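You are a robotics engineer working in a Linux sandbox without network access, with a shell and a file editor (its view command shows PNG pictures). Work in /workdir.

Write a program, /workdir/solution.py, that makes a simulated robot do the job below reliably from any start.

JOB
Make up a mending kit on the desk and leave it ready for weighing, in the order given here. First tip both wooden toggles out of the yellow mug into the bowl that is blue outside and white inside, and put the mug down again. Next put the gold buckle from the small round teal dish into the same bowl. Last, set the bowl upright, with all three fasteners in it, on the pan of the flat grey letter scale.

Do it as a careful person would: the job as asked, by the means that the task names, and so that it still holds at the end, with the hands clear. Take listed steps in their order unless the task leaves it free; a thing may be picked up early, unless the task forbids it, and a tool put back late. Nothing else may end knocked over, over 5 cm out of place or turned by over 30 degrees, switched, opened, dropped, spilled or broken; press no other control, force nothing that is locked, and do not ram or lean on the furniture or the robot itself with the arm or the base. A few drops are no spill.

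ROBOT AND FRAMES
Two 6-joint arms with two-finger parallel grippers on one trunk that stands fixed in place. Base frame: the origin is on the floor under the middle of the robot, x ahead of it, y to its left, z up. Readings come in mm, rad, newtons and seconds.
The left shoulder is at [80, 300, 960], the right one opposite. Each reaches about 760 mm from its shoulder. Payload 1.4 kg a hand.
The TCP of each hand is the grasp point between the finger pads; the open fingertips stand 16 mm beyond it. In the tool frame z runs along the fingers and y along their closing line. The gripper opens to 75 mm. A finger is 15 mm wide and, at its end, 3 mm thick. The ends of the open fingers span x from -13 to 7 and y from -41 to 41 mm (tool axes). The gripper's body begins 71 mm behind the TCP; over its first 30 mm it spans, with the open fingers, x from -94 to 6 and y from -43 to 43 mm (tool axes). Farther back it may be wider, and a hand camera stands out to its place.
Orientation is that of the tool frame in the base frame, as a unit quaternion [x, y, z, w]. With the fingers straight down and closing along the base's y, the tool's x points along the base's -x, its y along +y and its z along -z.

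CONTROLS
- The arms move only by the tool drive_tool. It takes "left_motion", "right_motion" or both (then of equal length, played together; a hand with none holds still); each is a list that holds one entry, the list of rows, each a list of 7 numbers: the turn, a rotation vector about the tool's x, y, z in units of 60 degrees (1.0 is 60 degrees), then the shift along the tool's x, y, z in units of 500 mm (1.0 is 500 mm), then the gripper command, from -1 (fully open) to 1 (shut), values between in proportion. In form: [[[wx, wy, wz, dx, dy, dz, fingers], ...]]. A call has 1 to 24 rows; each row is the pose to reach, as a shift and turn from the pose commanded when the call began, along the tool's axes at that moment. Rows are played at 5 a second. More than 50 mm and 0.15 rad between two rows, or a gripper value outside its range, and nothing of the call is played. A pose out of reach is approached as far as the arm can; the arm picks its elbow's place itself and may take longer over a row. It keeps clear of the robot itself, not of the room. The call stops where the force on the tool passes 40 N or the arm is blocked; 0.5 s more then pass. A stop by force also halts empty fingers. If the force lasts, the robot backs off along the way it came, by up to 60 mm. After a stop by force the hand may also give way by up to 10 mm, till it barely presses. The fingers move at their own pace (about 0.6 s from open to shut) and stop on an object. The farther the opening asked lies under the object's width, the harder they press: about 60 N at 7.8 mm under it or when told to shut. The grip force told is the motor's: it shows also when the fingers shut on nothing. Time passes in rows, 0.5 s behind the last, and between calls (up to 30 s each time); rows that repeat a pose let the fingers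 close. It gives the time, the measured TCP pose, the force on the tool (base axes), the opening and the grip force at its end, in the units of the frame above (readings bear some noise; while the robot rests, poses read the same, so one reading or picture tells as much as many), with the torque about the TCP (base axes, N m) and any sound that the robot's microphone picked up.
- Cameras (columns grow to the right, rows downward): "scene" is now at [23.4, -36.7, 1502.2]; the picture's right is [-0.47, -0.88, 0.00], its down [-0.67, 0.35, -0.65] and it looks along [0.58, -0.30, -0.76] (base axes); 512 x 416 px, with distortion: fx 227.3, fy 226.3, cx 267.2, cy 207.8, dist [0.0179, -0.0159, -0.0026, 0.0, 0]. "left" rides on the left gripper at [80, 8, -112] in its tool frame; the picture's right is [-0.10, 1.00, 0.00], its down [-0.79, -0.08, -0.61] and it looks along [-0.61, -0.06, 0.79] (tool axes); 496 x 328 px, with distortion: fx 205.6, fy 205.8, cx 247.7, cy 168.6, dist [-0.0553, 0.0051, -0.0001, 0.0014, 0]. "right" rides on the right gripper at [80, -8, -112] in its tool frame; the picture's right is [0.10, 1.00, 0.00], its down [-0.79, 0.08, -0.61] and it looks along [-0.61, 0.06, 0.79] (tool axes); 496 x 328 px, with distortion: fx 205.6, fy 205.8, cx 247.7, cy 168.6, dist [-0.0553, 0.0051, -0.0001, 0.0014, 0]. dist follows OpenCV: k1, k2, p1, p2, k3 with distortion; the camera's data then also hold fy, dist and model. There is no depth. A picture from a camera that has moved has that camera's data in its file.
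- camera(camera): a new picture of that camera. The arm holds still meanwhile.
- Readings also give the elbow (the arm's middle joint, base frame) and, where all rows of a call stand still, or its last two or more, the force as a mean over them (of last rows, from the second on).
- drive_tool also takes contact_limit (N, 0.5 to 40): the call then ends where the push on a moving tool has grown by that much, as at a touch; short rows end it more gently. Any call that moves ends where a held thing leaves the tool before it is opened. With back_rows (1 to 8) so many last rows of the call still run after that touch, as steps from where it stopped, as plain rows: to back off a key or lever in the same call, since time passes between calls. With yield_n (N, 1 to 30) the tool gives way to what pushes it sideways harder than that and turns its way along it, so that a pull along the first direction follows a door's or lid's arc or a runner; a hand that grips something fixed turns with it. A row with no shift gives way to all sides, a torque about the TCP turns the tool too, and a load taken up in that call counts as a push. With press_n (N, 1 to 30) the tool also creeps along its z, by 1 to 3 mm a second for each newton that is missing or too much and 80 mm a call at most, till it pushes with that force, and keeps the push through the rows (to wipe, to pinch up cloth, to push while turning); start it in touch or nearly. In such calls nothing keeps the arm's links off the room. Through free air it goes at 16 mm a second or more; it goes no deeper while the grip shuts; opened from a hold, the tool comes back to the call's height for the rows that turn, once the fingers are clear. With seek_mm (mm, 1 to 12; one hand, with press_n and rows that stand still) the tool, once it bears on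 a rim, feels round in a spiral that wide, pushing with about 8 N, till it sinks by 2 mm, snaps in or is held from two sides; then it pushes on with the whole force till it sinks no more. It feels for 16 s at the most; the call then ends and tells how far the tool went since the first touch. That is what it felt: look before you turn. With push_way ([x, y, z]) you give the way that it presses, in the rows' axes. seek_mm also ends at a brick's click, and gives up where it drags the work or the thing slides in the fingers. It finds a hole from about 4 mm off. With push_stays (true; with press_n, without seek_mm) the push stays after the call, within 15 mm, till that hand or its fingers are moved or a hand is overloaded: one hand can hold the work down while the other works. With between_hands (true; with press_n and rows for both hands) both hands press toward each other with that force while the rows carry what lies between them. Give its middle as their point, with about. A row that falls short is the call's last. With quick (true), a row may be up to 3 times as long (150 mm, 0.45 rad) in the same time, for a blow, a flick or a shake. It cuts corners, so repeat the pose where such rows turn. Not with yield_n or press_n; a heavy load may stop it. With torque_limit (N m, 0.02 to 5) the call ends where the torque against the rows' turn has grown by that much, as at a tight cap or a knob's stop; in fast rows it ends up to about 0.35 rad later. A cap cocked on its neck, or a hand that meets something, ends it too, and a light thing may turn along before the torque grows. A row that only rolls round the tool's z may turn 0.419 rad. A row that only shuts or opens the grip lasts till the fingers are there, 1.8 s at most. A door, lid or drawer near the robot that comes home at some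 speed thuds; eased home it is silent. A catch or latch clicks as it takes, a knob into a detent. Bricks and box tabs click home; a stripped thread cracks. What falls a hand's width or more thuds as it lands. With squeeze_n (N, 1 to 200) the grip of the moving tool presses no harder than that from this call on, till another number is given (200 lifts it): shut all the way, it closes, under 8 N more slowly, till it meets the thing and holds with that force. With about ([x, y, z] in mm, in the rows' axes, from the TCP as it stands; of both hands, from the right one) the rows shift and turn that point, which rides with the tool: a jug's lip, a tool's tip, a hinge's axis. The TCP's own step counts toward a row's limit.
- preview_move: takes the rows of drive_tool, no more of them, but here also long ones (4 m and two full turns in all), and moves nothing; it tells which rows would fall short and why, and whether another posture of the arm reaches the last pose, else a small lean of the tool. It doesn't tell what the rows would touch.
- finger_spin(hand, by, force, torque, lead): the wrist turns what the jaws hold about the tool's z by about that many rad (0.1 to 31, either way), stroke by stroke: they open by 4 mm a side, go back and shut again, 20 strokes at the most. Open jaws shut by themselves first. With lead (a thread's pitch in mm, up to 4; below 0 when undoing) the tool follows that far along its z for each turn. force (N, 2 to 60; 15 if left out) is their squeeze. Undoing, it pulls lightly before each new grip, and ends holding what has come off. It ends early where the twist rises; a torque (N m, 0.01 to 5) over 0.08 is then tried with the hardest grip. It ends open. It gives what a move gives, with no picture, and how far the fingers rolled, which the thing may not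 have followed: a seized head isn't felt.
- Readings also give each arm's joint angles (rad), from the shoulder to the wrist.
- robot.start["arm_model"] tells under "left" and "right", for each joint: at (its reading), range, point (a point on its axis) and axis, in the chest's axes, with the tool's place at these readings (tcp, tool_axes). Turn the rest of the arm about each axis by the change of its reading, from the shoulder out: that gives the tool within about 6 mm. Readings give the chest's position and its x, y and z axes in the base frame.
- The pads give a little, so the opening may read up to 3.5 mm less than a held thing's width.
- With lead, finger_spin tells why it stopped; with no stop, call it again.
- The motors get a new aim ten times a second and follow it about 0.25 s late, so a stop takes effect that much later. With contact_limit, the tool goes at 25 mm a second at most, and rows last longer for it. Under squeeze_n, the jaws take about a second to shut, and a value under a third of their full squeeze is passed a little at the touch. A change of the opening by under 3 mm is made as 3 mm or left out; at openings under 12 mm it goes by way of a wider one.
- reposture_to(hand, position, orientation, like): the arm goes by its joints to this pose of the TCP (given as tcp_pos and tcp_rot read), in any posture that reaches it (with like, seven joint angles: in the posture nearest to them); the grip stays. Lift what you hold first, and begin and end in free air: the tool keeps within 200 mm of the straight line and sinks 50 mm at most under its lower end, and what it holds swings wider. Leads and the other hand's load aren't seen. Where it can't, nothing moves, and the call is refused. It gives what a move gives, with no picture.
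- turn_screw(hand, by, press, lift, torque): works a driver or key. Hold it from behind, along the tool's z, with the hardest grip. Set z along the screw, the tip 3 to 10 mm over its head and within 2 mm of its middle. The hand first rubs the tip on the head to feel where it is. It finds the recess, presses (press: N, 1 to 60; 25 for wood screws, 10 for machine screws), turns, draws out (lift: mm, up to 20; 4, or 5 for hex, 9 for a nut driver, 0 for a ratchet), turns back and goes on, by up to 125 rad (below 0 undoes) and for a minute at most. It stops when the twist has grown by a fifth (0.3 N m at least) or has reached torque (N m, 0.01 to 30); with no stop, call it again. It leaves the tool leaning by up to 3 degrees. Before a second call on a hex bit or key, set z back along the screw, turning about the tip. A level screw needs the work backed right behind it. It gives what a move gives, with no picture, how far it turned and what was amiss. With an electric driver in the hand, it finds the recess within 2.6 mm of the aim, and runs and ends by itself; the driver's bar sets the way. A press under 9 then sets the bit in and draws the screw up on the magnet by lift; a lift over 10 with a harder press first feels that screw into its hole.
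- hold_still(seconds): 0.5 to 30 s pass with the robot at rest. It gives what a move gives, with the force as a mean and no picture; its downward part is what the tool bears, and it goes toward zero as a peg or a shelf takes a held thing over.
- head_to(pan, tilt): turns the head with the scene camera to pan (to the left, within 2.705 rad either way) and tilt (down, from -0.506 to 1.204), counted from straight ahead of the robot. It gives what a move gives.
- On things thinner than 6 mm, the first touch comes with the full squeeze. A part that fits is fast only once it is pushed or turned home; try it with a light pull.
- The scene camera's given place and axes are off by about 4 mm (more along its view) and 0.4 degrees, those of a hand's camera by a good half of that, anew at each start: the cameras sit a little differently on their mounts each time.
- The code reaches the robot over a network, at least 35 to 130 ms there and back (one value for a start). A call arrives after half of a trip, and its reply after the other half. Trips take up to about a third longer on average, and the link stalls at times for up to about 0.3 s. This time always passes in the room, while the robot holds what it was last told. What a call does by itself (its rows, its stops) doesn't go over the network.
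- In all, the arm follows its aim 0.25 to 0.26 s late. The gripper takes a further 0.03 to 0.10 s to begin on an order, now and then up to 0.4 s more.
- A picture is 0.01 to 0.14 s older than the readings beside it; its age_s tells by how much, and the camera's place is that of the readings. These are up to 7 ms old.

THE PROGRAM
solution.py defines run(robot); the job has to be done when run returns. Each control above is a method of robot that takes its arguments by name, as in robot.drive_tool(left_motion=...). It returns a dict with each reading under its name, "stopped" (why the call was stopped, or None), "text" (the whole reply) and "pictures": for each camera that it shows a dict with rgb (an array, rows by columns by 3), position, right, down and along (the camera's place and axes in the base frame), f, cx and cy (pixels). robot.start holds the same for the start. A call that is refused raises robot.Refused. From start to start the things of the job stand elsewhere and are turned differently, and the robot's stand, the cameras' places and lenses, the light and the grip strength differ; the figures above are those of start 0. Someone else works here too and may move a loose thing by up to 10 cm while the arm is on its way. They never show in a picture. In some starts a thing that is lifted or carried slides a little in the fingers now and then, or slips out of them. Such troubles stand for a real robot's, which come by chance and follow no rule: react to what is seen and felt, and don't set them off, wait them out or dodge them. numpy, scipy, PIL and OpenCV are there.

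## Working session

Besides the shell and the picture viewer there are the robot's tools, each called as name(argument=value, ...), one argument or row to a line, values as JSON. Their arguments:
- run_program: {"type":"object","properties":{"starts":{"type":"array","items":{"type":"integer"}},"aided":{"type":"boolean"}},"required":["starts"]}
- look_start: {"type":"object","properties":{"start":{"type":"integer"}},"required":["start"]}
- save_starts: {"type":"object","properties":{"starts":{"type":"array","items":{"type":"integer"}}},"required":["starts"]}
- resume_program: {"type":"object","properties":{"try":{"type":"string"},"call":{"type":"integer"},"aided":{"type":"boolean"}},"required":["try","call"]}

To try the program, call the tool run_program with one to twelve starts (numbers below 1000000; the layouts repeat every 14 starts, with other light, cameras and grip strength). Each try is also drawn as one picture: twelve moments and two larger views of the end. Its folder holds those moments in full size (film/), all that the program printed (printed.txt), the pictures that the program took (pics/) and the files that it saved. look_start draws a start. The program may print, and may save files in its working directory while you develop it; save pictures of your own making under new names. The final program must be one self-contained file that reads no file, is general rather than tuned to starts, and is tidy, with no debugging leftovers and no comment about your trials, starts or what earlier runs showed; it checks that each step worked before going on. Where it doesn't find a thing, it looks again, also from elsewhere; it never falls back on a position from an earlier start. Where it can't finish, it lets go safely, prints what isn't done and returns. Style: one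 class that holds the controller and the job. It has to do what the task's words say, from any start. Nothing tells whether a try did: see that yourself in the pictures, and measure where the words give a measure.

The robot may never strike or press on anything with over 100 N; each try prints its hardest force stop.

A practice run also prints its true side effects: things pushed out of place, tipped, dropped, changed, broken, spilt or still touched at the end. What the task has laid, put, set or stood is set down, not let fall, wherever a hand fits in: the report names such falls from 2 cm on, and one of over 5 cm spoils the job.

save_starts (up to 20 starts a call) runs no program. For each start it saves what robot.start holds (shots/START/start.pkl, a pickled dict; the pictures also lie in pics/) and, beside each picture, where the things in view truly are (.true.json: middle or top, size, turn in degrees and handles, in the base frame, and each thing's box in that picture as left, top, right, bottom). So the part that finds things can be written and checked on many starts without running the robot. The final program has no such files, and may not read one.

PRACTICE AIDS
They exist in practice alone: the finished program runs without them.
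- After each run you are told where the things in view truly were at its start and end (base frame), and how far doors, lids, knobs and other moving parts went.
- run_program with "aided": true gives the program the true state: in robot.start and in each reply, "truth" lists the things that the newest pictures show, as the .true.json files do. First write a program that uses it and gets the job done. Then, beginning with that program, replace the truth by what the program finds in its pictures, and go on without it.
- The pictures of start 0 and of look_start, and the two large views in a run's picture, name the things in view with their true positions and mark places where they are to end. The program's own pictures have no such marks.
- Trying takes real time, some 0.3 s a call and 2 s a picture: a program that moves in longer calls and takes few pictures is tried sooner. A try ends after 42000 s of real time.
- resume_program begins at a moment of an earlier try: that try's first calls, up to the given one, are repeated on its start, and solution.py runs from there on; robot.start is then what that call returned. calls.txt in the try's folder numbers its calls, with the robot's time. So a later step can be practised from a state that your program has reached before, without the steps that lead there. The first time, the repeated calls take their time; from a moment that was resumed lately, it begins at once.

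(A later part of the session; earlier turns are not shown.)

```bash
cd /workdir && cat src/a_head.py
```

```text
"""Make up a mending kit: toggles and buckle into the bowl, the bowl onto the scale.

Lengths are in mm and angles in rad. Poses are 4 x 4 matrices in the base frame. The frame of
a thing has its origin under the thing's middle and z upward; the mug's x points to its handle.
"""
import cv2
import numpy as np
from scipy.spatial.transform import Rotation

rad = np.radians
HANDS = ('left', 'right')

# The arms. Joints are counted as on the right arm, the wrist's swing from its middle.
ARM_BASE = {'left': np.array([60., 300., 960.]), 'right': np.array([60., -300., 960.])}
JOINT_AXES = (2, 1, 1, 1, 0, 2)
LINKS = np.array([[20., 0, 0], [0, 0, 264], [-60, 0, 245], [0, 0, 74], [0, 0, 0],
                  [43.9, 0, 166.2]])
JOINT_LOW = np.array([-2.5, -1.535, 0.42, -1.535, -1.535, -2.059])
JOINT_HIGH = np.array([2.5, 2.059, 3.054, 1.535, 1.535, 2.059])
STIFFNESS = np.array([80e3, 80e3, 80e3, 10e3, 10e3, 10e3])      # N mm per rad
FRICTION_PLAY = rad([0.18, 0.5, 0.4, 0.45, 0.25, 0.3])
OFFSET_SPREAD = rad([1.3, 1.1, 1.3, 2.5, 2.2, 3.5])             # of true against read angles
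FULL_OPENING = 75.
FINGER_TIP = 16.
HAND_CAMERA = np.array([80., 0., -112.])
HAND_BALLS = np.array([(x, y, -86, 16) for x in (-9, -44, -79) for y in (-38, 0, 38)]
                      + [(-44, 0, -125, 36), (-44, 0, -166, 42), (80, 0, -112, 26),
                         (40, 0, -108, 14)], float)              # x, y, z, radius in tool axes

# The things.
DESK = 760.
RIMS = {'mug': (37.8, 95.), 'bowl': (74., 68.), 'dish': (54., 22.)}     # radius, height
MUG_RADIUS, MUG_HEIGHT = 39., 95.
HANDLE = np.array([(40., 70), (52, 80), (63, 74), (71, 55), (66, 35), (54, 20), (40, 14)])
BOWL_WALL = np.array([(30., 0), (48, 16), (61, 31), (70, 50), (75, 68)])
BOWL_FLOOR, DISH_FLOOR = 7., 4.
BUCKLE_SIZE = (32., 24.)
TOGGLE_SIZE = (34., 11.)
SCALE_SIZE, SCALE_HEIGHT, PAN_SHIFT = (220., 170.), 18., 18.
WEIGHTS = {'mug': (3.2, 45.), 'bowl': (3., 30.), 'buckle': (0., 2.)}    # N, height of its centre

# Where the estimate keeps the error of each camera and the place of each round thing.
SLOTS = {'scene': np.arange(0, 6), 'left': np.arange(6, 12), 'right': np.arange(12, 18),
         'mug': np.arange(18, 20), 'bowl': np.arange(20, 22), 'dish': np.arange(22, 24)}


def turn(axis, angle):
    """Poses that turn about the x, y or z axis (0, 1, 2), one for each angle."""
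    angle = np.asarray(angle, float)
    result = np.tile(np.eye(4), angle.shape + (1, 1))
    i, j = (axis + 1) % 3, (axis + 2) % 3
    result[..., i, i] = result[..., j, j] = np.cos(angle)
    result[..., j, i] = np.sin(angle)
    result[..., i, j] = -np.sin(angle)
    return result


def shift(x, y, z):
    """Poses that shift by x, y and z."""
    offset = np.stack(np.broadcast_arrays(x, y, z), -1)
    result = np.tile(np.eye(4), offset.shape[:-1] + (1, 1))
    result[..., :3, 3] = offset
    return result


def pose_from(rotation, position):
    result = shift(*position)
    result[:3, :3] = rotation.as_matrix()
    return result


def rotation_vector(pose):
    return Rotation.from_matrix(pose[:3, :3]).as_rotvec()


def fingers_down(bearing, lean):
    """The tool pointing down, leaning forward along a bearing, its camera behind it."""
    return turn(2, bearing) @ turn(1, np.pi - np.asarray(lean))


def carried(pose, points):
    """Points given in a pose's frame, in the base frame."""
    return points @ np.swapaxes(pose[..., :3, :3], -1, -2) + pose[..., None, :3, 3]


def ring(radius, height, count=24):
    angle = np.linspace(0, 2 * np.pi, count, endpoint=False)
    return np.stack([radius * np.cos(angle), radius * np.sin(angle), np.full(count, height)], 1)


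def combinations(*choices):
    return [grid.ravel() for grid in np.meshgrid(*choices, indexing='ij')]


def bearing_of(vector):
    return np.arctan2(vector[1], vector[0])


def wrapped(angle):
    return (angle + np.pi) % (2 * np.pi) - np.pi


def ramp(value, zero, one):
    return np.clip((value - zero) / (one - zero), 0, 1)


def arm_frames(hand, joints):
    """The frames of the six joints and of the tool."""
    frames, frame = [], shift(*ARM_BASE[hand])
    for i, axis in enumerate(JOINT_AXES):
        frames.append(frame @ turn(axis, joints[..., i]))
        frame = frames[-1] @ shift(*LINKS[i])
    return frames + [frame]


def tool_at(hand, joints):
    return arm_frames(hand, joints)[-1]


def joints_for(hand, tool):
    """Joint angles for tool poses; beyond its reach the elbow comes out under its limit."""
    x_axis, y_axis, z_axis = (tool[..., :3, i] for i in range(3))
    wrist = tool[..., :3, 3] - tool[..., :3, :3] @ LINKS[5] - ARM_BASE[hand]
    base = np.arctan2(wrist[..., 1], wrist[..., 0])
    cos, sin = np.cos(base), np.sin(base)
    swing = np.arcsin(np.clip(z_axis[..., 0] * sin - z_axis[..., 1] * cos, -1, 1))
    pitch = np.arctan2(z_axis[..., 0] * cos + z_axis[..., 1] * sin, z_axis[..., 2])
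    out = np.hypot(wrist[..., 0], wrist[..., 1]) - LINKS[0, 0] - LINKS[3, 2] * np.sin(pitch)
    up = wrist[..., 2] - LINKS[3, 2] * np.cos(pitch)
    upper, fore = np.linalg.norm(LINKS[1:3], axis=1)
    bend = np.arccos(np.clip((out ** 2 + up ** 2 - upper ** 2 - fore ** 2) / (2 * upper * fore),
                             -1, 1))
    shoulder = np.arctan2(out, up) - np.arctan2(fore * np.sin(bend), upper + fore * np.cos(bend))
    elbow = bend - np.arctan2(LINKS[2, 0], LINKS[2, 2])
    swing_axis = np.stack([np.cos(pitch) * cos, np.cos(pitch) * sin, -np.sin(pitch)], -1)
    roll = np.arctan2(-(swing_axis * y_axis).sum(-1), (swing_axis * x_axis).sum(-1))
    return np.stack([base, shoulder, elbow, wrapped(pitch - shoulder - elbow), swing, roll], -1)


def outline(name):
    """Points on the outside of a thing, in its own frame."""
    if name == 'mug':
        rings = [ring(MUG_RADIUS, z, 16) for z in np.linspace(0, MUG_HEIGHT, 4)]
        return np.vstack(rings + [np.insert(HANDLE[1:-1] + (5, 0), 1, 0, axis=1)])
    if name == 'bowl':
        return np.vstack([ring(radius, z, 20) for radius, z in BOWL_WALL])
    return ring(np.hypot(*BUCKLE_SIZE) / 2, 2, 8)


def project(view, camera, points):
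    """Pixels of points in a picture taken from a camera pose; far off where there are none."""
    local = (np.asarray(points, float) - camera[:3, 3]) @ camera[:3, :3]
    depth = np.maximum(local[..., 2], 1.)
    x, y = local[..., 0] / depth, local[..., 1] / depth
    k1, k2, p1, p2, k3 = view.get('dist', np.zeros(5))
    r2 = np.minimum(x * x + y * y, 3.)
    gain = 1 + r2 * (k1 + r2 * (k2 + r2 * k3))
    x, y = (x * gain + 2 * p1 * x * y + p2 * (r2 + 2 * x * x) * (r2 < 3),
            y * gain + 2 * p2 * x * y + p1 * (r2 + 2 * y * y) * (r2 < 3))
    pixels = np.stack([view['cx'] + view['f'] * x, view['cy'] + view.get('fy', view['f']) * y], -1)
    return np.clip(pixels, -5000, 5000)


def sample(image, pixels):
    """An image's values at a two-dimensional array of pixels; zero outside of it."""
    return cv2.remap(image, pixels.astype(np.float32), None, cv2.INTER_LINEAR)


def paint(image, pixels, value):
    """Fill the convex hull of some pixels."""
    hull = cv2.convexHull(np.round(pixels * 16).astype(np.int32))
    cv2.fillConvexPoly(image, hull, value, shift=4)


def colour_layers(rgb):
    """How much each pixel belongs to each colour, with the cast judged from the wood in view."""
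    smooth = cv2.GaussianBlur(rgb.astype(np.float32), (0, 0), 0.7)
    red, blue = (np.log((smooth[..., i] + 6) / (smooth[..., 1] + 6)) for i in (0, 2))
    wood = (red > 0.25) & (red < 0.75) & (blue < -0.3) & (blue > -0.9)
    if wood.mean() > 0.05:
        red -= np.clip(np.median(red[wood]) - 0.43, -0.1, 0.1)
        blue -= np.clip(np.median(blue[wood]) + 0.54, -0.12, 0.12)
    return {
        'smooth': smooth,
        'light': np.log(smooth[..., 1] + 6),
        'plain': (ramp(red, 0.28, 0.17) * ramp(red, -0.22, -0.12)
                  * ramp(blue, -0.45, -0.3) * ramp(blue, 0.2, 0.08)),
        'yellow': (ramp(-blue - 1.3 * red, 0.15, 0.4) * ramp(red, -0.05, 0.05)
                   * ramp(blue, -0.45, -0.6)),
        'teal': ramp(red, -0.08, -0.22) * ramp(blue, -0.45, -0.3) * ramp(blue, 0.3, 0.15),
        'blue': ramp(blue, 0.12, 0.3),
        'wood': ramp(red, 0.17, 0.28) * ramp(-blue - 1.3 * red, 0.5, 0.25),
        'gold': np.clip(np.minimum(red, 0) - blue, -0.5, 1.5),
    }


def stencil(half, step, angle=0.):
    """Coordinates of a square grid, along and across a direction."""
    count = int(np.ceil(half / step))
    x, y = np.mgrid[-count:count + 1, -count:count + 1] * float(step)
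    return x * np.cos(angle) + y * np.sin(angle), y * np.cos(angle) - x * np.sin(angle)


def share(layer, free, shape, doubt=0.12):
    """At each place, the mean of a layer under a shape; lower where little of that is seen."""
    kernel = (shape / shape.sum()).astype(np.float32)
    total, seen = (cv2.filter2D(image, -1, kernel, borderType=cv2.BORDER_CONSTANT)
                   for image in (layer * free, free))
    return total / (seen + doubt) * (1 + doubt)


def peak(score):
    return np.unravel_index(np.argmax(score), score.shape)


class MendingKit:
    """The controller and the job. A step that goes wrong raises RuntimeError and is redone."""

    def __init__(self, robot):
        self.robot = robot
        self.reading = robot.start
        spread = np.concatenate([[4, 4, 6], [0.007] * 3, OFFSET_SPREAD, OFFSET_SPREAD, [1e3] * 6])
        self.estimate = np.zeros(len(spread))
        self.covariance = np.diag(spread ** 2)
        self.things = {}                # poses of the things as last seen or set down
        self.held = dict.fromkeys(HANDS)        # name of a held thing and its pose in the tool
        self.sent = {hand: self.read_tool(hand) for hand in HANDS}
        self.aim = {hand: self.read_joints(hand) for hand in HANDS}
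        self.home = dict(self.aim)
        self.opening = {hand: min(self.width(hand), FULL_OPENING) for hand in HANDS}
        self.play = {hand: np.zeros(6) for hand in HANDS}
        self.trim = {hand: np.zeros(6) for hand in HANDS}
        self.at_work = set()            # hands that have left their first place
```

```bash
cd /workdir && cat src/b_motion.py
```

```text
    # ------------------------------------------------------------------ readings and motion

    def read_tool(self, hand):
        return pose_from(Rotation.from_quat(self.reading[hand + '_tcp_rot']),
                         self.reading[hand + '_tcp_pos'])

    def read_joints(self, hand):
        return joints_for(hand, self.read_tool(hand))

    def width(self, hand):
        return self.reading[hand + '_gripper_width']

    def offsets(self, hand):
        return self.estimate[SLOTS[hand]]

    def joints(self, hand):
        """The true joint angles, as far as the pictures have told them."""
        return self.read_joints(hand) + self.offsets(hand)

    def tool(self, hand):
        return tool_at(hand, self.joints(hand))

    def sag(self, hand, joints, load):
        """How far the joints give way under a held thing."""
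        if load is None:
            return np.zeros_like(joints)
        weight, height = WEIGHTS[load[0]]
        *frames, tool = arm_frames(hand, joints)
        centre = (tool @ load[1] @ shift(0, 0, height))[..., :3, 3]
        torques = [(np.cross(centre - frame[..., :3, 3], (0, 0, -weight))
                    * frame[..., :3, axis]).sum(-1) for frame, axis in zip(frames, JOINT_AXES)]
        return np.stack(torques, -1) / STIFFNESS

    def send(self, hand, commands, **options):
        """Play commanded joint angles as rows, one each and more where they lie far apart."""
        poses = [self.sent[hand]]
        for goal in tool_at(hand, np.clip(commands, JOINT_LOW - (0, 0, 0.08, 0, 0, 0), JOINT_HIGH)):
            start = poses[-1]
            step = np.linalg.solve(start, goal)
            spin, way = rotation_vector(step), step[:3, 3]
            count = int(max(np.linalg.norm(way) / 48, np.linalg.norm(spin) / 0.145)) + 1
            poses += [start @ pose_from(Rotation.from_rotvec(spin * part), way * part)
                      for part in np.arange(1, count + 1) / count]
        fingers = 1 - 2 * self.opening[hand] / FULL_OPENING
        for batch in np.array_split(np.array(poses[1:]), (len(poses) + 18) // 20):
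            rows = [[*map(float, rotation_vector(step) / rad(60)), *map(float, step[:3, 3] / 500),
                     float(fingers)] for step in np.linalg.solve(self.sent[hand], batch)]
            self.reading = self.robot.drive_tool(**{hand + '_motion': [rows]}, **options)
            self.sent[hand] = batch[-1]
            trouble = self.reading['stopped'] or next(
                (line for line in self.reading['text'].splitlines() if 'out of reach' in line), None)
            if trouble:
                self.take_up_stop(hand)
                raise RuntimeError(f'the {hand} arm stopped: {trouble}')

    def take_up_stop(self, hand):
        """Go on from where the arm has come to rest."""
        self.aim[hand] = self.read_joints(hand)
        self.play[hand], self.trim[hand] = np.zeros(6), np.zeros(6)
        self.sent[hand] = tool_at(hand, self.aim[hand]
                                  - self.sag(hand, self.aim[hand], self.held[hand]))

    def follow(self, hand, path, pause=1, bearing=1., **options):
        """Go through true joint angles, ahead of the friction and of the share of the load
        that the hand is bearing."""
        path = np.vstack([path] + [path[-1]] * pause)
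        sags = self.sag(hand, path, self.held[hand]) * bearing
        commands = []
        for joints, sag in zip(path - self.offsets(hand), sags):
            change = joints - self.aim[hand]
            self.play[hand] = np.clip(self.play[hand] + change / 2, -FRICTION_PLAY, FRICTION_PLAY)
            self.trim[hand] = self.trim[hand] * np.exp(-np.abs(change) / 0.3)
            self.aim[hand] = joints
            commands.append(joints - sag + self.play[hand] + self.trim[hand])
        self.send(hand, np.array(commands), **options)

    def aimed_tool(self, hand):
        return tool_at(hand, self.aim[hand] + self.offsets(hand))

    def slide(self, hand, goal, step=15., **options):
        """Move the tool along a straight line, by so many mm a row."""
        start = self.aimed_tool(hand)
        change = np.linalg.solve(start, goal)
        spin, way = rotation_vector(change), change[:3, 3]
        count = int(max(np.linalg.norm(way), 300 * np.linalg.norm(spin)) / step) + 1
        poses = np.array([start @ pose_from(Rotation.from_rotvec(spin * part), way * part)
                          for part in np.arange(1, count + 1) / count])
        self.follow(hand, joints_for(hand, poses), **options)

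    def settle(self, hand, tolerance=2.):
        """Work off what is left between the aim and the readings."""
        for _ in range(4):
            goal, now = self.aimed_tool(hand), self.tool(hand)
            error = np.linalg.solve(now, goal)
            if max(np.linalg.norm(error[:3, 3]),
                   100 * np.linalg.norm(rotation_vector(error))) < tolerance:
                return
            left_over = self.aim[hand] - self.read_joints(hand)
            self.trim[hand] = np.clip(self.trim[hand] + 0.9 * left_over,
                                      -4 * FRICTION_PLAY - 0.01, 4 * FRICTION_PLAY + 0.01)
            self.follow(hand, [self.aim[hand] + self.offsets(hand)])

    def fingers(self, hand, opening, pause=3, **options):
        """Open or shut the gripper where it is."""
        self.opening[hand] = opening
        self.send(hand, np.tile(joints_for(hand, self.sent[hand]), (pause, 1)), **options)
```

```bash
cd /workdir && cat src/c_see.py
```

```text
    # ------------------------------------------------------------------ seeing

    def camera_pose(self, view, estimate=None):
        error = (self.estimate if estimate is None else estimate)[SLOTS[view['name']]]
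        if view['name'] == 'scene':
            return view['given'] @ pose_from(Rotation.from_rotvec(error[3:]), error[:3])
        return tool_at(view['name'], view['joints'] + error) @ view['mount']

    def pixels(self, view, points):
        return project(view, self.camera_pose(view), points)

    def take_view(self, name):
        """A new picture, with its colours and with the pixels that the robot leaves free."""
        view = dict(self.robot.camera(camera=name)['pictures'][name], name=name)
        view.update(colour_layers(view['rgb']))
        axes = np.stack([view['right'], view['down'], view['along']], 1)
        view['given'] = pose_from(Rotation.from_matrix(axes), view['position'])
        if name != 'scene':
            view['joints'] = self.read_joints(name)
            view['mount'] = np.linalg.solve(self.read_tool(name), view['given'])
        view['free'] = np.ones(view['light'].shape, np.float32)
        for hand in HANDS:
            for part in self.robot_parts(hand, own=hand == name):
                if carried(np.linalg.inv(view['given']), part)[:, 2].min() > 5:
                    paint(view['free'], self.pixels(view, part), 0)
        view['open'] = view['free'].copy()
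        for hand in HANDS:
            if self.held[hand]:
                self.cover(view, view['free'], self.held[hand][0], self.held_pose(hand))
        return view

    def robot_parts(self, hand, own):
        """Convex clouds of points round an arm's parts; only the gripper for its own camera."""
        *frames, tool = arm_frames(hand, self.joints(hand))
        inner, spare = self.width(hand) / 2, 2 if own else 8
        finger = np.array([(x, inner + y, z) for x, z, thick in
                           ((7 + spare, 16 + spare, 4), (-13 - spare, 16 + spare, 4),
                            (6 + spare, -52, 20), (6 + spare, -75, 20), (-94 - spare, -68, 20))
                           for y in (-spare, thick + spare)])
        body = np.stack(combinations((8, -96), (-48, 48), (-62, -101)), 1)
        parts = [carried(tool, part) for part in (finger, finger * (1, -1, 1), body)]
        if own:
            return parts
        ball = np.vstack([ring(1, 0, 12), ring(0.7, 0.7, 8), ring(0.7, -0.7, 8), [(0, 0, 1)]])
        shoulder, elbow, wrist, swing = (frame[:3, 3] for frame in frames[1:5])
        palm, lens = carried(tool, np.array([(-44, 0, -100), HAND_CAMERA]))
        fore = carried(frames[2], np.array([(-60., 0, 0)]))[0]
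        rods = ((shoulder, elbow, 55), (elbow, fore, 62), (fore, wrist, 45), (wrist, swing, 48),
                (swing, palm, 46), (palm, lens, 24))
        return parts + [np.vstack([a + radius * ball, b + radius * ball]) for a, b, radius in rods]

    def held_pose(self, hand):
        return self.tool(hand) @ self.held[hand][1]

    def cover(self, view, mask, name, pose):
        """Strike from a mask what a thing hides."""
        points = outline(name)
        points = carried(pose, points + 0.1 * (points - points.mean(0)))
        paint(mask, self.pixels(view, points), 0)

    def from_above(self, view, layers, middle, height, half, step):
        """Layers of a picture, resampled on a level square; and the places of its cells."""
        x, y = stencil(half, step)
        places = np.stack([middle[0] + x, middle[1] + y, np.full(x.shape, height)], -1)
        pixels = self.pixels(view, places)
        return [sample(layer, pixels) for layer in layers], places

    def search_area(self, name, everywhere):
        """Middle and half the side of the square in which a thing is looked for."""
        if everywhere or name not in self.things:
            return (450., 0.), 720.
        return self.things[name][:2, 3], 250.

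    def spot_rim(self, view, name, foot, everywhere):
        """The likeliest place of a round thing standing at some height, by its colours."""
        radius, height = RIMS[name]
        inner = view['teal' if name == 'dish' else 'plain']
        outer = view['wood'] if name == 'dish' else 1 - view['plain']
        middle, half = self.search_area(name, everywhere)
        step = 4. if half > 300 else 3.
        (inner, outer, yellow, free), places = self.from_above(
            view, (inner, outer, view['yellow'], view['free']), middle, foot + height, half, step)
        distance = np.hypot(*stencil(1.6 * radius, step)) / radius
        score = (share(inner, free, (distance > 0.45) & (distance < 0.88))
                 * share(outer, free, (distance > 1.1) & (distance < 1.3)))
        if name == 'mug':
            score *= ramp(share(yellow, free, (distance > 1) & (distance < 1.6)), 0.01, 0.07)
        score[np.linalg.norm(places[..., :2] - middle, axis=-1) > half - 80] = 0
        place = places[peak(score)]
        ray = place - self.camera_pose(view)[:3, 3]
        steep = -ray[2] > np.linalg.norm(ray) * np.sin(rad(20))
        return place[:2] if score.max() > 0.4 and steep else None

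    def rim_edges(self, view, name, pixels, reach):
        """The edge beside each expected pixel of a rim: its pixel, its normal, whether there is
        one, and whether one could have been seen."""
        along = np.roll(pixels, -1, 0) - np.roll(pixels, 1, 0)
        normals = along[:, ::-1] * (1, -1) / (np.linalg.norm(along, axis=1)[:, None] + 1e-9)
        normals *= np.sign(((pixels - pixels.mean(0)) * normals).sum())
        steps = np.arange(-reach - 2.5, reach + 2.6, 0.5)
        lines = pixels[:, None] + steps[:, None] * normals[:, None]
        colour, free = sample(view['smooth'], lines), sample(view['free'], lines) > 0.99
        inside = sample(view['teal' if name == 'dish' else 'plain'], lines)
        slope = np.linalg.norm(colour[:, 6:-4] - colour[:, 4:-6], axis=2)
        free = free[:, :-10] & free[:, 10:]
        fitting = slope * free * inside[:, 1:-9] * (1 - np.minimum(inside[:, 8:-2], inside[:, 10:]))
        row, best = np.arange(len(pixels)), np.clip(fitting.argmax(1), 1, slope.shape[1] - 2)
        before, top, after = (slope[row, best + i] for i in (-1, 0, 1))
        between = np.clip((before - after) / np.minimum(2 * (before - 2 * top + after), -1e-6),
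                          -1, 1)
        edges = pixels + (steps[5:-5][best] + between / 2)[:, None] * normals
        found = (fitting[row, best] > 8) & (fitting.argmax(1) == best)
        return edges, normals, found, free[:, free.shape[1] // 2]

    def fit_rims(self, view, names, expected, start, covariance, active):
        """Adjust a Gaussian estimate till the rims that it expects lie on the picture's edges.

        expected maps the estimate to one array of pixels for each rim; the estimate ends with
        one spare number for each rim, by which its edge may appear too wide. Gives the new
        estimate, its covariance and, for each rim, whether it has been confirmed.
        """
        values, known = start.copy(), np.linalg.inv(covariance)
        nudges = np.eye(len(start))[active] * 1e-4
        for reach in (14, 8, 4, 3):
            edges, normals, found, visible = map(np.array, zip(*(
                self.rim_edges(view, name, pixels, reach)
                for name, pixels in zip(names, expected(values)))))

            def misses(guess):
                return (((expected(guess) - edges) * normals).sum(-1)
                        + guess[-len(names):, None])

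            for _ in range(3):
                miss = misses(values)[found]
                slopes = np.stack([misses(values + nudge)[found] - miss for nudge in nudges]) / 1e-4
                weighted = slopes / (1 + (miss * 5 / reach) ** 2)
                information, pull = known.copy(), known @ (values - start)
                information[np.ix_(active, active)] += weighted @ slopes.T
                pull[active] += weighted @ miss
                values = values - np.linalg.solve(information, pull)
        hits = (found & (np.abs(misses(values)) < 1.2)).sum(1)
        confirmed = (hits >= 22) & (hits >= 0.55 * visible.sum(1))
        return values, np.linalg.inv(information), confirmed

    def look(self, camera, everywhere=False):
        """Take a picture and bring the things' places and the camera's error up to date.
        The view's 'seen' names the round things that it shows."""
        view = self.take_view(camera)
        in_hand = [load[0] for load in self.held.values() if load]
        feet = {name: self.things[name][2, 3] if name in self.things else DESK
                for name in RIMS if name not in in_hand}
        spots = {name: self.spot_rim(view, name, foot, everywhere) for name, foot in feet.items()}
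        names = [name for name, spot in spots.items() if spot is not None]
        view['seen'] = []
        while names and not view['seen']:
            names = self.measure(view, names, spots, feet)
        for name in RIMS:
            if name in view['seen'] or (name in self.things and name not in in_hand):
                yaw = bearing_of(self.things[name][:, 0]) if name in self.things else 0.
                self.things[name] = shift(*self.estimate[SLOTS[name]], feet[name]) @ turn(2, yaw)
        if 'mug' in view['seen']:
            self.find_handle(view)
        return view

    def measure(self, view, names, spots, feet):
        """Fit some rims. If all are confirmed, take them into the estimate, each as the thing
        known before or as one that has been moved. Gives the names of those confirmed."""
        size, count, own = len(self.estimate), len(names), SLOTS[view['name']]
        start = np.concatenate([self.estimate, *(spots[name] for name in names), np.zeros(count)])
        covariance = np.diag(np.r_[np.zeros(size), [40. ** 2] * 2 * count, [0.4 ** 2] * count])
        covariance[:size, :size] = self.covariance
        if view['name'] != 'scene':
            covariance[own, own] += (OFFSET_SPREAD / 8) ** 2
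        rims = np.array([ring(RIMS[name][0], feet[name] + RIMS[name][1], 72) for name in names])

        def expected(guess):
            places = np.insert(guess[size:-count].reshape(count, 1, 2), 2, 0, axis=2)
            return project(view, self.camera_pose(view, guess), rims + places)

        values, covariance, confirmed = self.fit_rims(
            view, names, expected, start, covariance, np.r_[own, size:len(start)])
        if not confirmed.all():
            return [name for name, good in zip(names, confirmed) if good]
        unit = np.eye(len(values))
        fresh = {name: size + 2 * i + np.arange(2) for i, name in enumerate(names)}
        gaps = {name: unit[fresh[name]] - unit[SLOTS[name]] for name in names}
        while gaps:
            spreads = {name: gap @ covariance @ gap.T + 2. * np.eye(2) for name, gap in gaps.items()}
            surprise = {name: gap @ values @ np.linalg.solve(spreads[name], gap @ values)
                        for name, gap in gaps.items()}
            name = min(surprise, key=surprise.get)
            gap = gaps.pop(name)
            if surprise[name] < 14:
                gain = covariance @ gap.T @ np.linalg.inv(spreads[name])
                values = values - gain @ gap @ values
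                covariance = covariance - gain @ gap @ covariance
        keep = np.arange(size)
        for name in names:
            keep[SLOTS[name]] = fresh[name]
        self.estimate, self.covariance = values[keep], covariance[np.ix_(keep, keep)]
        self.covariance = (self.covariance + self.covariance.T) / 2
        view['seen'] = names
        return names

    def note_place(self, name, pose, doubt):
        """Record where a round thing should be now, give or take so many mm."""
        slot = SLOTS[name]
        self.things[name] = shift(*pose[:3, 3]) @ turn(2, bearing_of(pose[:, 0]))
        self.estimate[slot] = pose[:2, 3]
        self.covariance[slot, :] = self.covariance[:, slot] = 0
        self.covariance[slot, slot] = doubt ** 2

    def mug_match(self, view, pose):
        """Overlap, from 0 to 1, of the picture's yellow with that of a mug at a pose."""
        camera = np.linalg.solve(pose, self.camera_pose(view))
        shape = np.zeros_like(view['yellow'])
        top = ring(MUG_RADIUS, MUG_HEIGHT)
        paint(shape, project(view, camera, np.vstack([ring(MUG_RADIUS - 1, 1), top])), 1)
        bar = np.array([(x, y, z) for x, z in ((4, 0), (-4, 0), (0, 4), (0, -4)) for y in (-7, 7)])
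        middles = np.insert(HANDLE, 1, 0, axis=1)
        for a, b in zip(middles, middles[1:]):
            paint(shape, project(view, camera, np.vstack([a + bar, b + bar])), 1)
        if camera[2, 3] > MUG_HEIGHT:
            paint(shape, project(view, camera, ring(*RIMS['mug'])), 0)
        near = np.zeros_like(shape)
        paint(near, project(view, camera, np.vstack([ring(90, -5), ring(90, 105)])), 1)
        near *= view['open']
        return ((np.minimum(shape, view['yellow']) * near).sum()
                / ((np.maximum(shape, view['yellow']) * near).sum() + 1))

    def find_handle(self, view):
        """Turn the mug's pose to where its handle shows, if that is clearly elsewhere."""
        mug = self.things['mug']
        for yaws in (rad(np.arange(0, 360, 8)), rad(np.arange(-6, 6.1, 1.5))):
            scores = np.array([self.mug_match(view, mug @ turn(2, yaw)) for yaw in yaws])
            if scores.max() > self.mug_match(view, mug) + 0.003:
                mug = mug @ turn(2, yaws[scores.argmax()])
        self.things['mug'] = mug

    def find_scale(self, view, everywhere=False):
        """Look for the grey slab on the wood. Its pose's x points away from its display."""
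        free = view['free'].copy()
        in_hand = [load[0] for load in self.held.values() if load]
        for name in ('mug', 'bowl'):
            if name in self.things and name not in in_hand:
                self.cover(view, free, name, self.things[name])
        middle, half = self.search_area('scale', everywhere)
        best, yaws = (0., None, 0.), rad(np.arange(0, 180, 10))
        for step in (8., 3.):
            (grey, wood, seen), places = self.from_above(
                view, (view['plain'], view['wood'], free), middle, DESK + SCALE_HEIGHT / 2,
                half + 20, step)
            scores = []
            for yaw in yaws:
                along, across = stencil(170, step, yaw)
                out = np.maximum(np.abs(along) - SCALE_SIZE[0] / 2,
                                 np.abs(across) - SCALE_SIZE[1] / 2)
                score = (share(grey, seen, (out < 0) & (out > -22))
                         * share(wood, seen, (out > 4) & (out < 26)))
                scores.append((score.max(), places[peak(score)], yaw))
            best = max(scores, key=lambda entry: entry[0])
            middle, half, yaws = best[1], 160, best[2] + rad(np.arange(-8, 9, 2))
        if best[0] < 0.62:
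            return False
        scale = shift(*middle[:2], DESK + SCALE_HEIGHT) @ turn(2, best[2])
        evidence = [self.panel_contrast(view, free, scale @ turn(2, yaw)) for yaw in (0, np.pi)]
        if 'scale' in self.things:
            evidence[int(self.things['scale'][:3, 0] @ scale[:3, 0] < 0)] += 0.08
        self.things['scale'] = scale @ turn(2, np.pi * np.argmax(evidence))
        view['scale'] = best[0]
        return True

    def panel_contrast(self, view, free, scale):
        """How uneven the scale's top is where this pose would put its display and button."""
        x, y = np.mgrid[-97:-76:2, -64:34:2]
        pixels = self.pixels(view, carried(scale, np.stack([x, y, 0 * x], -1).astype(float)))
        light, seen = sample(view['light'], pixels), sample(free, pixels) > 0.99
        if seen.mean() < 0.5:
            return 0.06
        return float(np.std(light[seen]))

    def find_buckle(self, view, middle, height, half):
        """The pose of the gold frame lying at some height, x along its length, or None."""
        free = view['free'].copy()
        for name in ('mug', 'bowl'):
            self.cover(view, free, name, self.things[name])
        step, best = 0.8, (0., None, 0.)
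        (gold, seen), places = self.from_above(
            view, (view['gold'], free), middle, height + 3, half + 25, step)
        seen = (seen > 0.99).astype(np.float32)
        for yaw in rad(np.arange(0, 180, 4)):
            along, across = stencil(25, step, yaw)
            out = np.maximum(np.abs(along) - BUCKLE_SIZE[0] / 2, np.abs(across) - BUCKLE_SIZE[1] / 2)
            bars = (out < 0) & ((out > -2.8) | (np.abs(along) < 1.3))
            bars = cv2.GaussianBlur(bars.astype(np.float32), (0, 0), 1.2)
            area = (out < 5).astype(np.float32)
            mean, square = share(gold, seen, area, 1e-3), share(gold * gold, seen, area, 1e-3)
            score = ((share(gold, seen, bars, 1e-3) - mean) * bars[area > 0].mean()
                     / bars[area > 0].std() / np.sqrt(np.maximum(square - mean ** 2, 0) + 0.04 ** 2))
            score *= share(np.ones_like(seen), seen, area, 1.) > 0.8
            if score.max() > best[0]:
                best = score.max(), places[peak(score)], yaw
        view['buckle'] = best[0]
        return shift(*best[1][:2], height) @ turn(2, best[2]) if best[0] > 0.5 else None

    def bowl_contents(self, view):
        """Places of the toggles in the bowl, and whether the buckle shows in it."""
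        bowl, step = self.things['bowl'], 1.
        inside = np.zeros_like(view['free'])
        paint(inside, self.pixels(view, carried(bowl, ring(RIMS['bowl'][0] - 5, RIMS['bowl'][1]))), 1)
        inside *= view['free']
        (brown, gold), places = self.from_above(
            view, (view['wood'] * inside, view['yellow'] * inside), bowl[:2, 3],
            bowl[2, 3] + BOWL_FLOOR + 8, 80, step)
        toggles, shapes = [], []
        for yaw in rad(np.arange(0, 180, 15)):
            along, across = stencil(22, step, yaw)
            shapes.append(np.hypot(2 * along / TOGGLE_SIZE[0], 2 * across / TOGGLE_SIZE[1]))
        view['toggles'] = []
        for _ in range(3):
            scores = np.array([share(brown, np.ones_like(brown), shape < 0.9) for shape in shapes])
            best, *cell = peak(scores)
            view['toggles'].append(round(float(scores.max()), 2))
            if scores.max() < 0.5:
                break
            toggles.append(places[tuple(cell)])
            spot = np.zeros_like(brown)
            spot[tuple(cell)] = 1
            brown = brown * (cv2.dilate(spot, (shapes[best] < 1.3).astype(np.uint8)) == 0)
        view['gold_area'] = gold.sum() * step ** 2
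        return toggles, gold.sum() * step ** 2 > 40
```

```bash
cd /workdir && cat dev/plan.py && cat t_scene.py && cat truth.py && cat mont.py && ls runs dev
```

```text
def Rz(a):
    a=np.asarray(a,float);c,s,o=np.cos(a),np.sin(a),np.zeros_like(a)
    return np.stack([c,-s,o,s,c,o,o,o,o+1],-1).reshape(a.shape+(3,3))
def Ry(a):
    a=np.asarray(a,float);c,s,o=np.cos(a),np.sin(a),np.zeros_like(a)
    return np.stack([c,o,s,o,o+1,o,-s,o,c],-1).reshape(a.shape+(3,3))
def poses(R,p):
    sh=np.broadcast_shapes(R.shape[:-2],np.shape(p)[:-1]);T=np.zeros(sh+(4,4));T[...,:3,:3]=R;T[...,:3,3]=p;T[...,3,3]=1;return T
BALLS=np.array([(x,y,-86,15) for x in(-9,-44,-79) for y in(-35,0,35)]+[(-44,0,-125,36),(-44,0,-166,42),(80,0,-112,26),(40,0,-105,14),(-35,0,-40,14),(-12,0,-40,14),(-58,0,-60,14)],float)
def balls(h,T):
    P=np.einsum('...ij,nj->...ni',T[...,:3,:3],BALLS[:,:3])+T[...,None,:3,3]
    q,m=ik(h,T);c,s=np.cos(q[...,0]),np.sin(q[...,0])
    r=20+264*np.sin(q[...,1]);z=264*np.cos(q[...,1]);a=q[...,1]+q[...,2]
    r2=r+245*np.sin(a)-60*np.cos(a);z2=z+245*np.cos(a)+60*np.sin(a)
    ex=[BASE[h]+np.stack([(r+(r2-r)*f)*c,(r+(r2-r)*f)*s,z+(z2-z)*f],-1) for f in(.5,.75,1)]
    return np.concatenate([P,np.stack(ex,-2)],-2),np.r_[BALLS[:,3],35,35,40],q,m
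def clear(P,rad,obst):
    d=P[...,2]-DESK
    for xy,r,top in obst:
        a=np.linalg.norm(P[...,:2]-xy,axis=-1)-r;b=P[...,2]-top
        d=np.minimum(d,np.hypot(np.maximum(a,0),np.maximum(b,0))+np.minimum(np.maximum(a,b),0))
    return (d-rad).min(-1)
def mug_grasp(kind,alpha,ang=0):
    """tool pose in mug frame (origin foot centre, x toward handle)"""
    if kind=='handle': return pose(tool_rot(np.pi,alpha),[56,0,62])
    side=1 if kind=='rimL' else -1
    return pose(rot([0,0,ang]),[0,0,0])@pose(tool_rot(np.pi,alpha),[0,side*37.5,80])
def pour_poses(bowl,psi,sigma,theta,lipz,back=20):
    R=Rz(psi)@Ry(theta)@Rz(-sigma)
    lip=np.stack(np.broadcast_arrays(bowl[0]-back*np.cos(psi),bowl[1]-back*np.sin(psi),lipz),-1)
    l=np.stack(np.broadcast_arrays(39*np.cos(sigma),39*np.sin(sigma),95.),-1)
    return poses(R,lip-np.einsum('...ij,...j->...i',R,l))
import sys,pickle,time,numpy as np,cv2,types
exec(''.join(open(f'src/{f}.py').read() for f in('a_head','b_motion','c_see')))
from truth import truth
np.set_printoptions(precision=0,suppress=True,linewidth=200)
ims=[]
for s in range(20):
    d=pickle.load(open(f'shots/{s}/start.pkl','rb'));t=truth(s)
    R=types.SimpleNamespace(start=d,camera=lambda camera:d)
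    k=MendingKit(R);t0=time.time();v=k.look('scene');ok=k.find_scale(v)
    o=f'{s:2d} '
    for n in RIMS: o+=f"{n} {k.things[n][:2,3]-t[n] if n in k.things else None}  "
    if 'mug' in k.things:o+=f"yaw {np.degrees(wrapped(bearing_of(k.things['mug'][:,0])-t['yaw'])):.0f} "
    if ok:o+=f"pan {(k.things['scale']@[18,0,0,1])[:2]-t['pan']} yaw {np.degrees(wrapped(bearing_of(k.things['scale'][:,0])-t['yaw']-np.pi/2)):.0f} sc {v['scale']:.2f} "+str([round(k.panel_contrast(v,v['free'],k.things['scale']@turn(2,y)),2) for y in(0,np.pi)])
    print(o,f'{time.time()-t0:.1f}s')
    ims.append((v['rgb'][:,:,::-1]*(.5+.5*v['free'][...,None])).astype(np.uint8))
cv2.imwrite('v/a.png',np.hstack([ims[i] for i in(4,8,13)]))
import json,glob,numpy as np
def truth(s):
    T={}
    for k in (s%14,s%14+14):
        for f in glob.glob(f'/workdir/shots/{k}/pics/*.true.json'):
            for t in json.load(open(f))['things']: T.setdefault(t['name'],t)
    y=np.radians(T['mug']['yaw']);d=np.array([np.cos(y),np.sin(y)])
    pan=np.array(T['letter scale pan']['top'][:2])
    return dict(yaw=y,mug=np.array(T['mug']['centre'][:2])-19*d,bowl=np.array(T['cereal bowl']['centre'][:2]),dish=np.array(T['trinket dish']['centre'][:2]),pan=pan,scale=pan+18*np.array([d[1],-d[0]]),all=T)
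import sys,glob,cv2,numpy as np
# usage: mont.py out cols scale files...
out,cols,sc=sys.argv[1],int(sys.argv[2]),float(sys.argv[3])
ims=[]
for f in sys.argv[4:]:
    im=cv2.imread(f); im=cv2.resize(im,None,fx=sc,fy=sc,interpolation=cv2.INTER_CUBIC if sc>=1 else cv2.INTER_AREA)
    cv2.putText(im,f.split('/')[-1][:-4],(4,16),0,0.5,(0,255,0),1); ims.append(im)
H=max(i.shape[0] for i in ims);W=max(i.shape[1] for i in ims)
rows=(len(ims)+cols-1)//cols
M=np.zeros((rows*H,cols*W,3),np.uint8)
for k,i in enumerate(ims): M[k//cols*H:k//cols*H+i.shape[0],k%cols*W:k%cols*W+i.shape[1]]=i
cv2.imwrite(out,M)
dev:
base.py
e1.py
e2.py
e3.py
plan.py
vis.py

runs:
002_start10
003_start10
004_start10
004_start3
005_start13
005_start6
```

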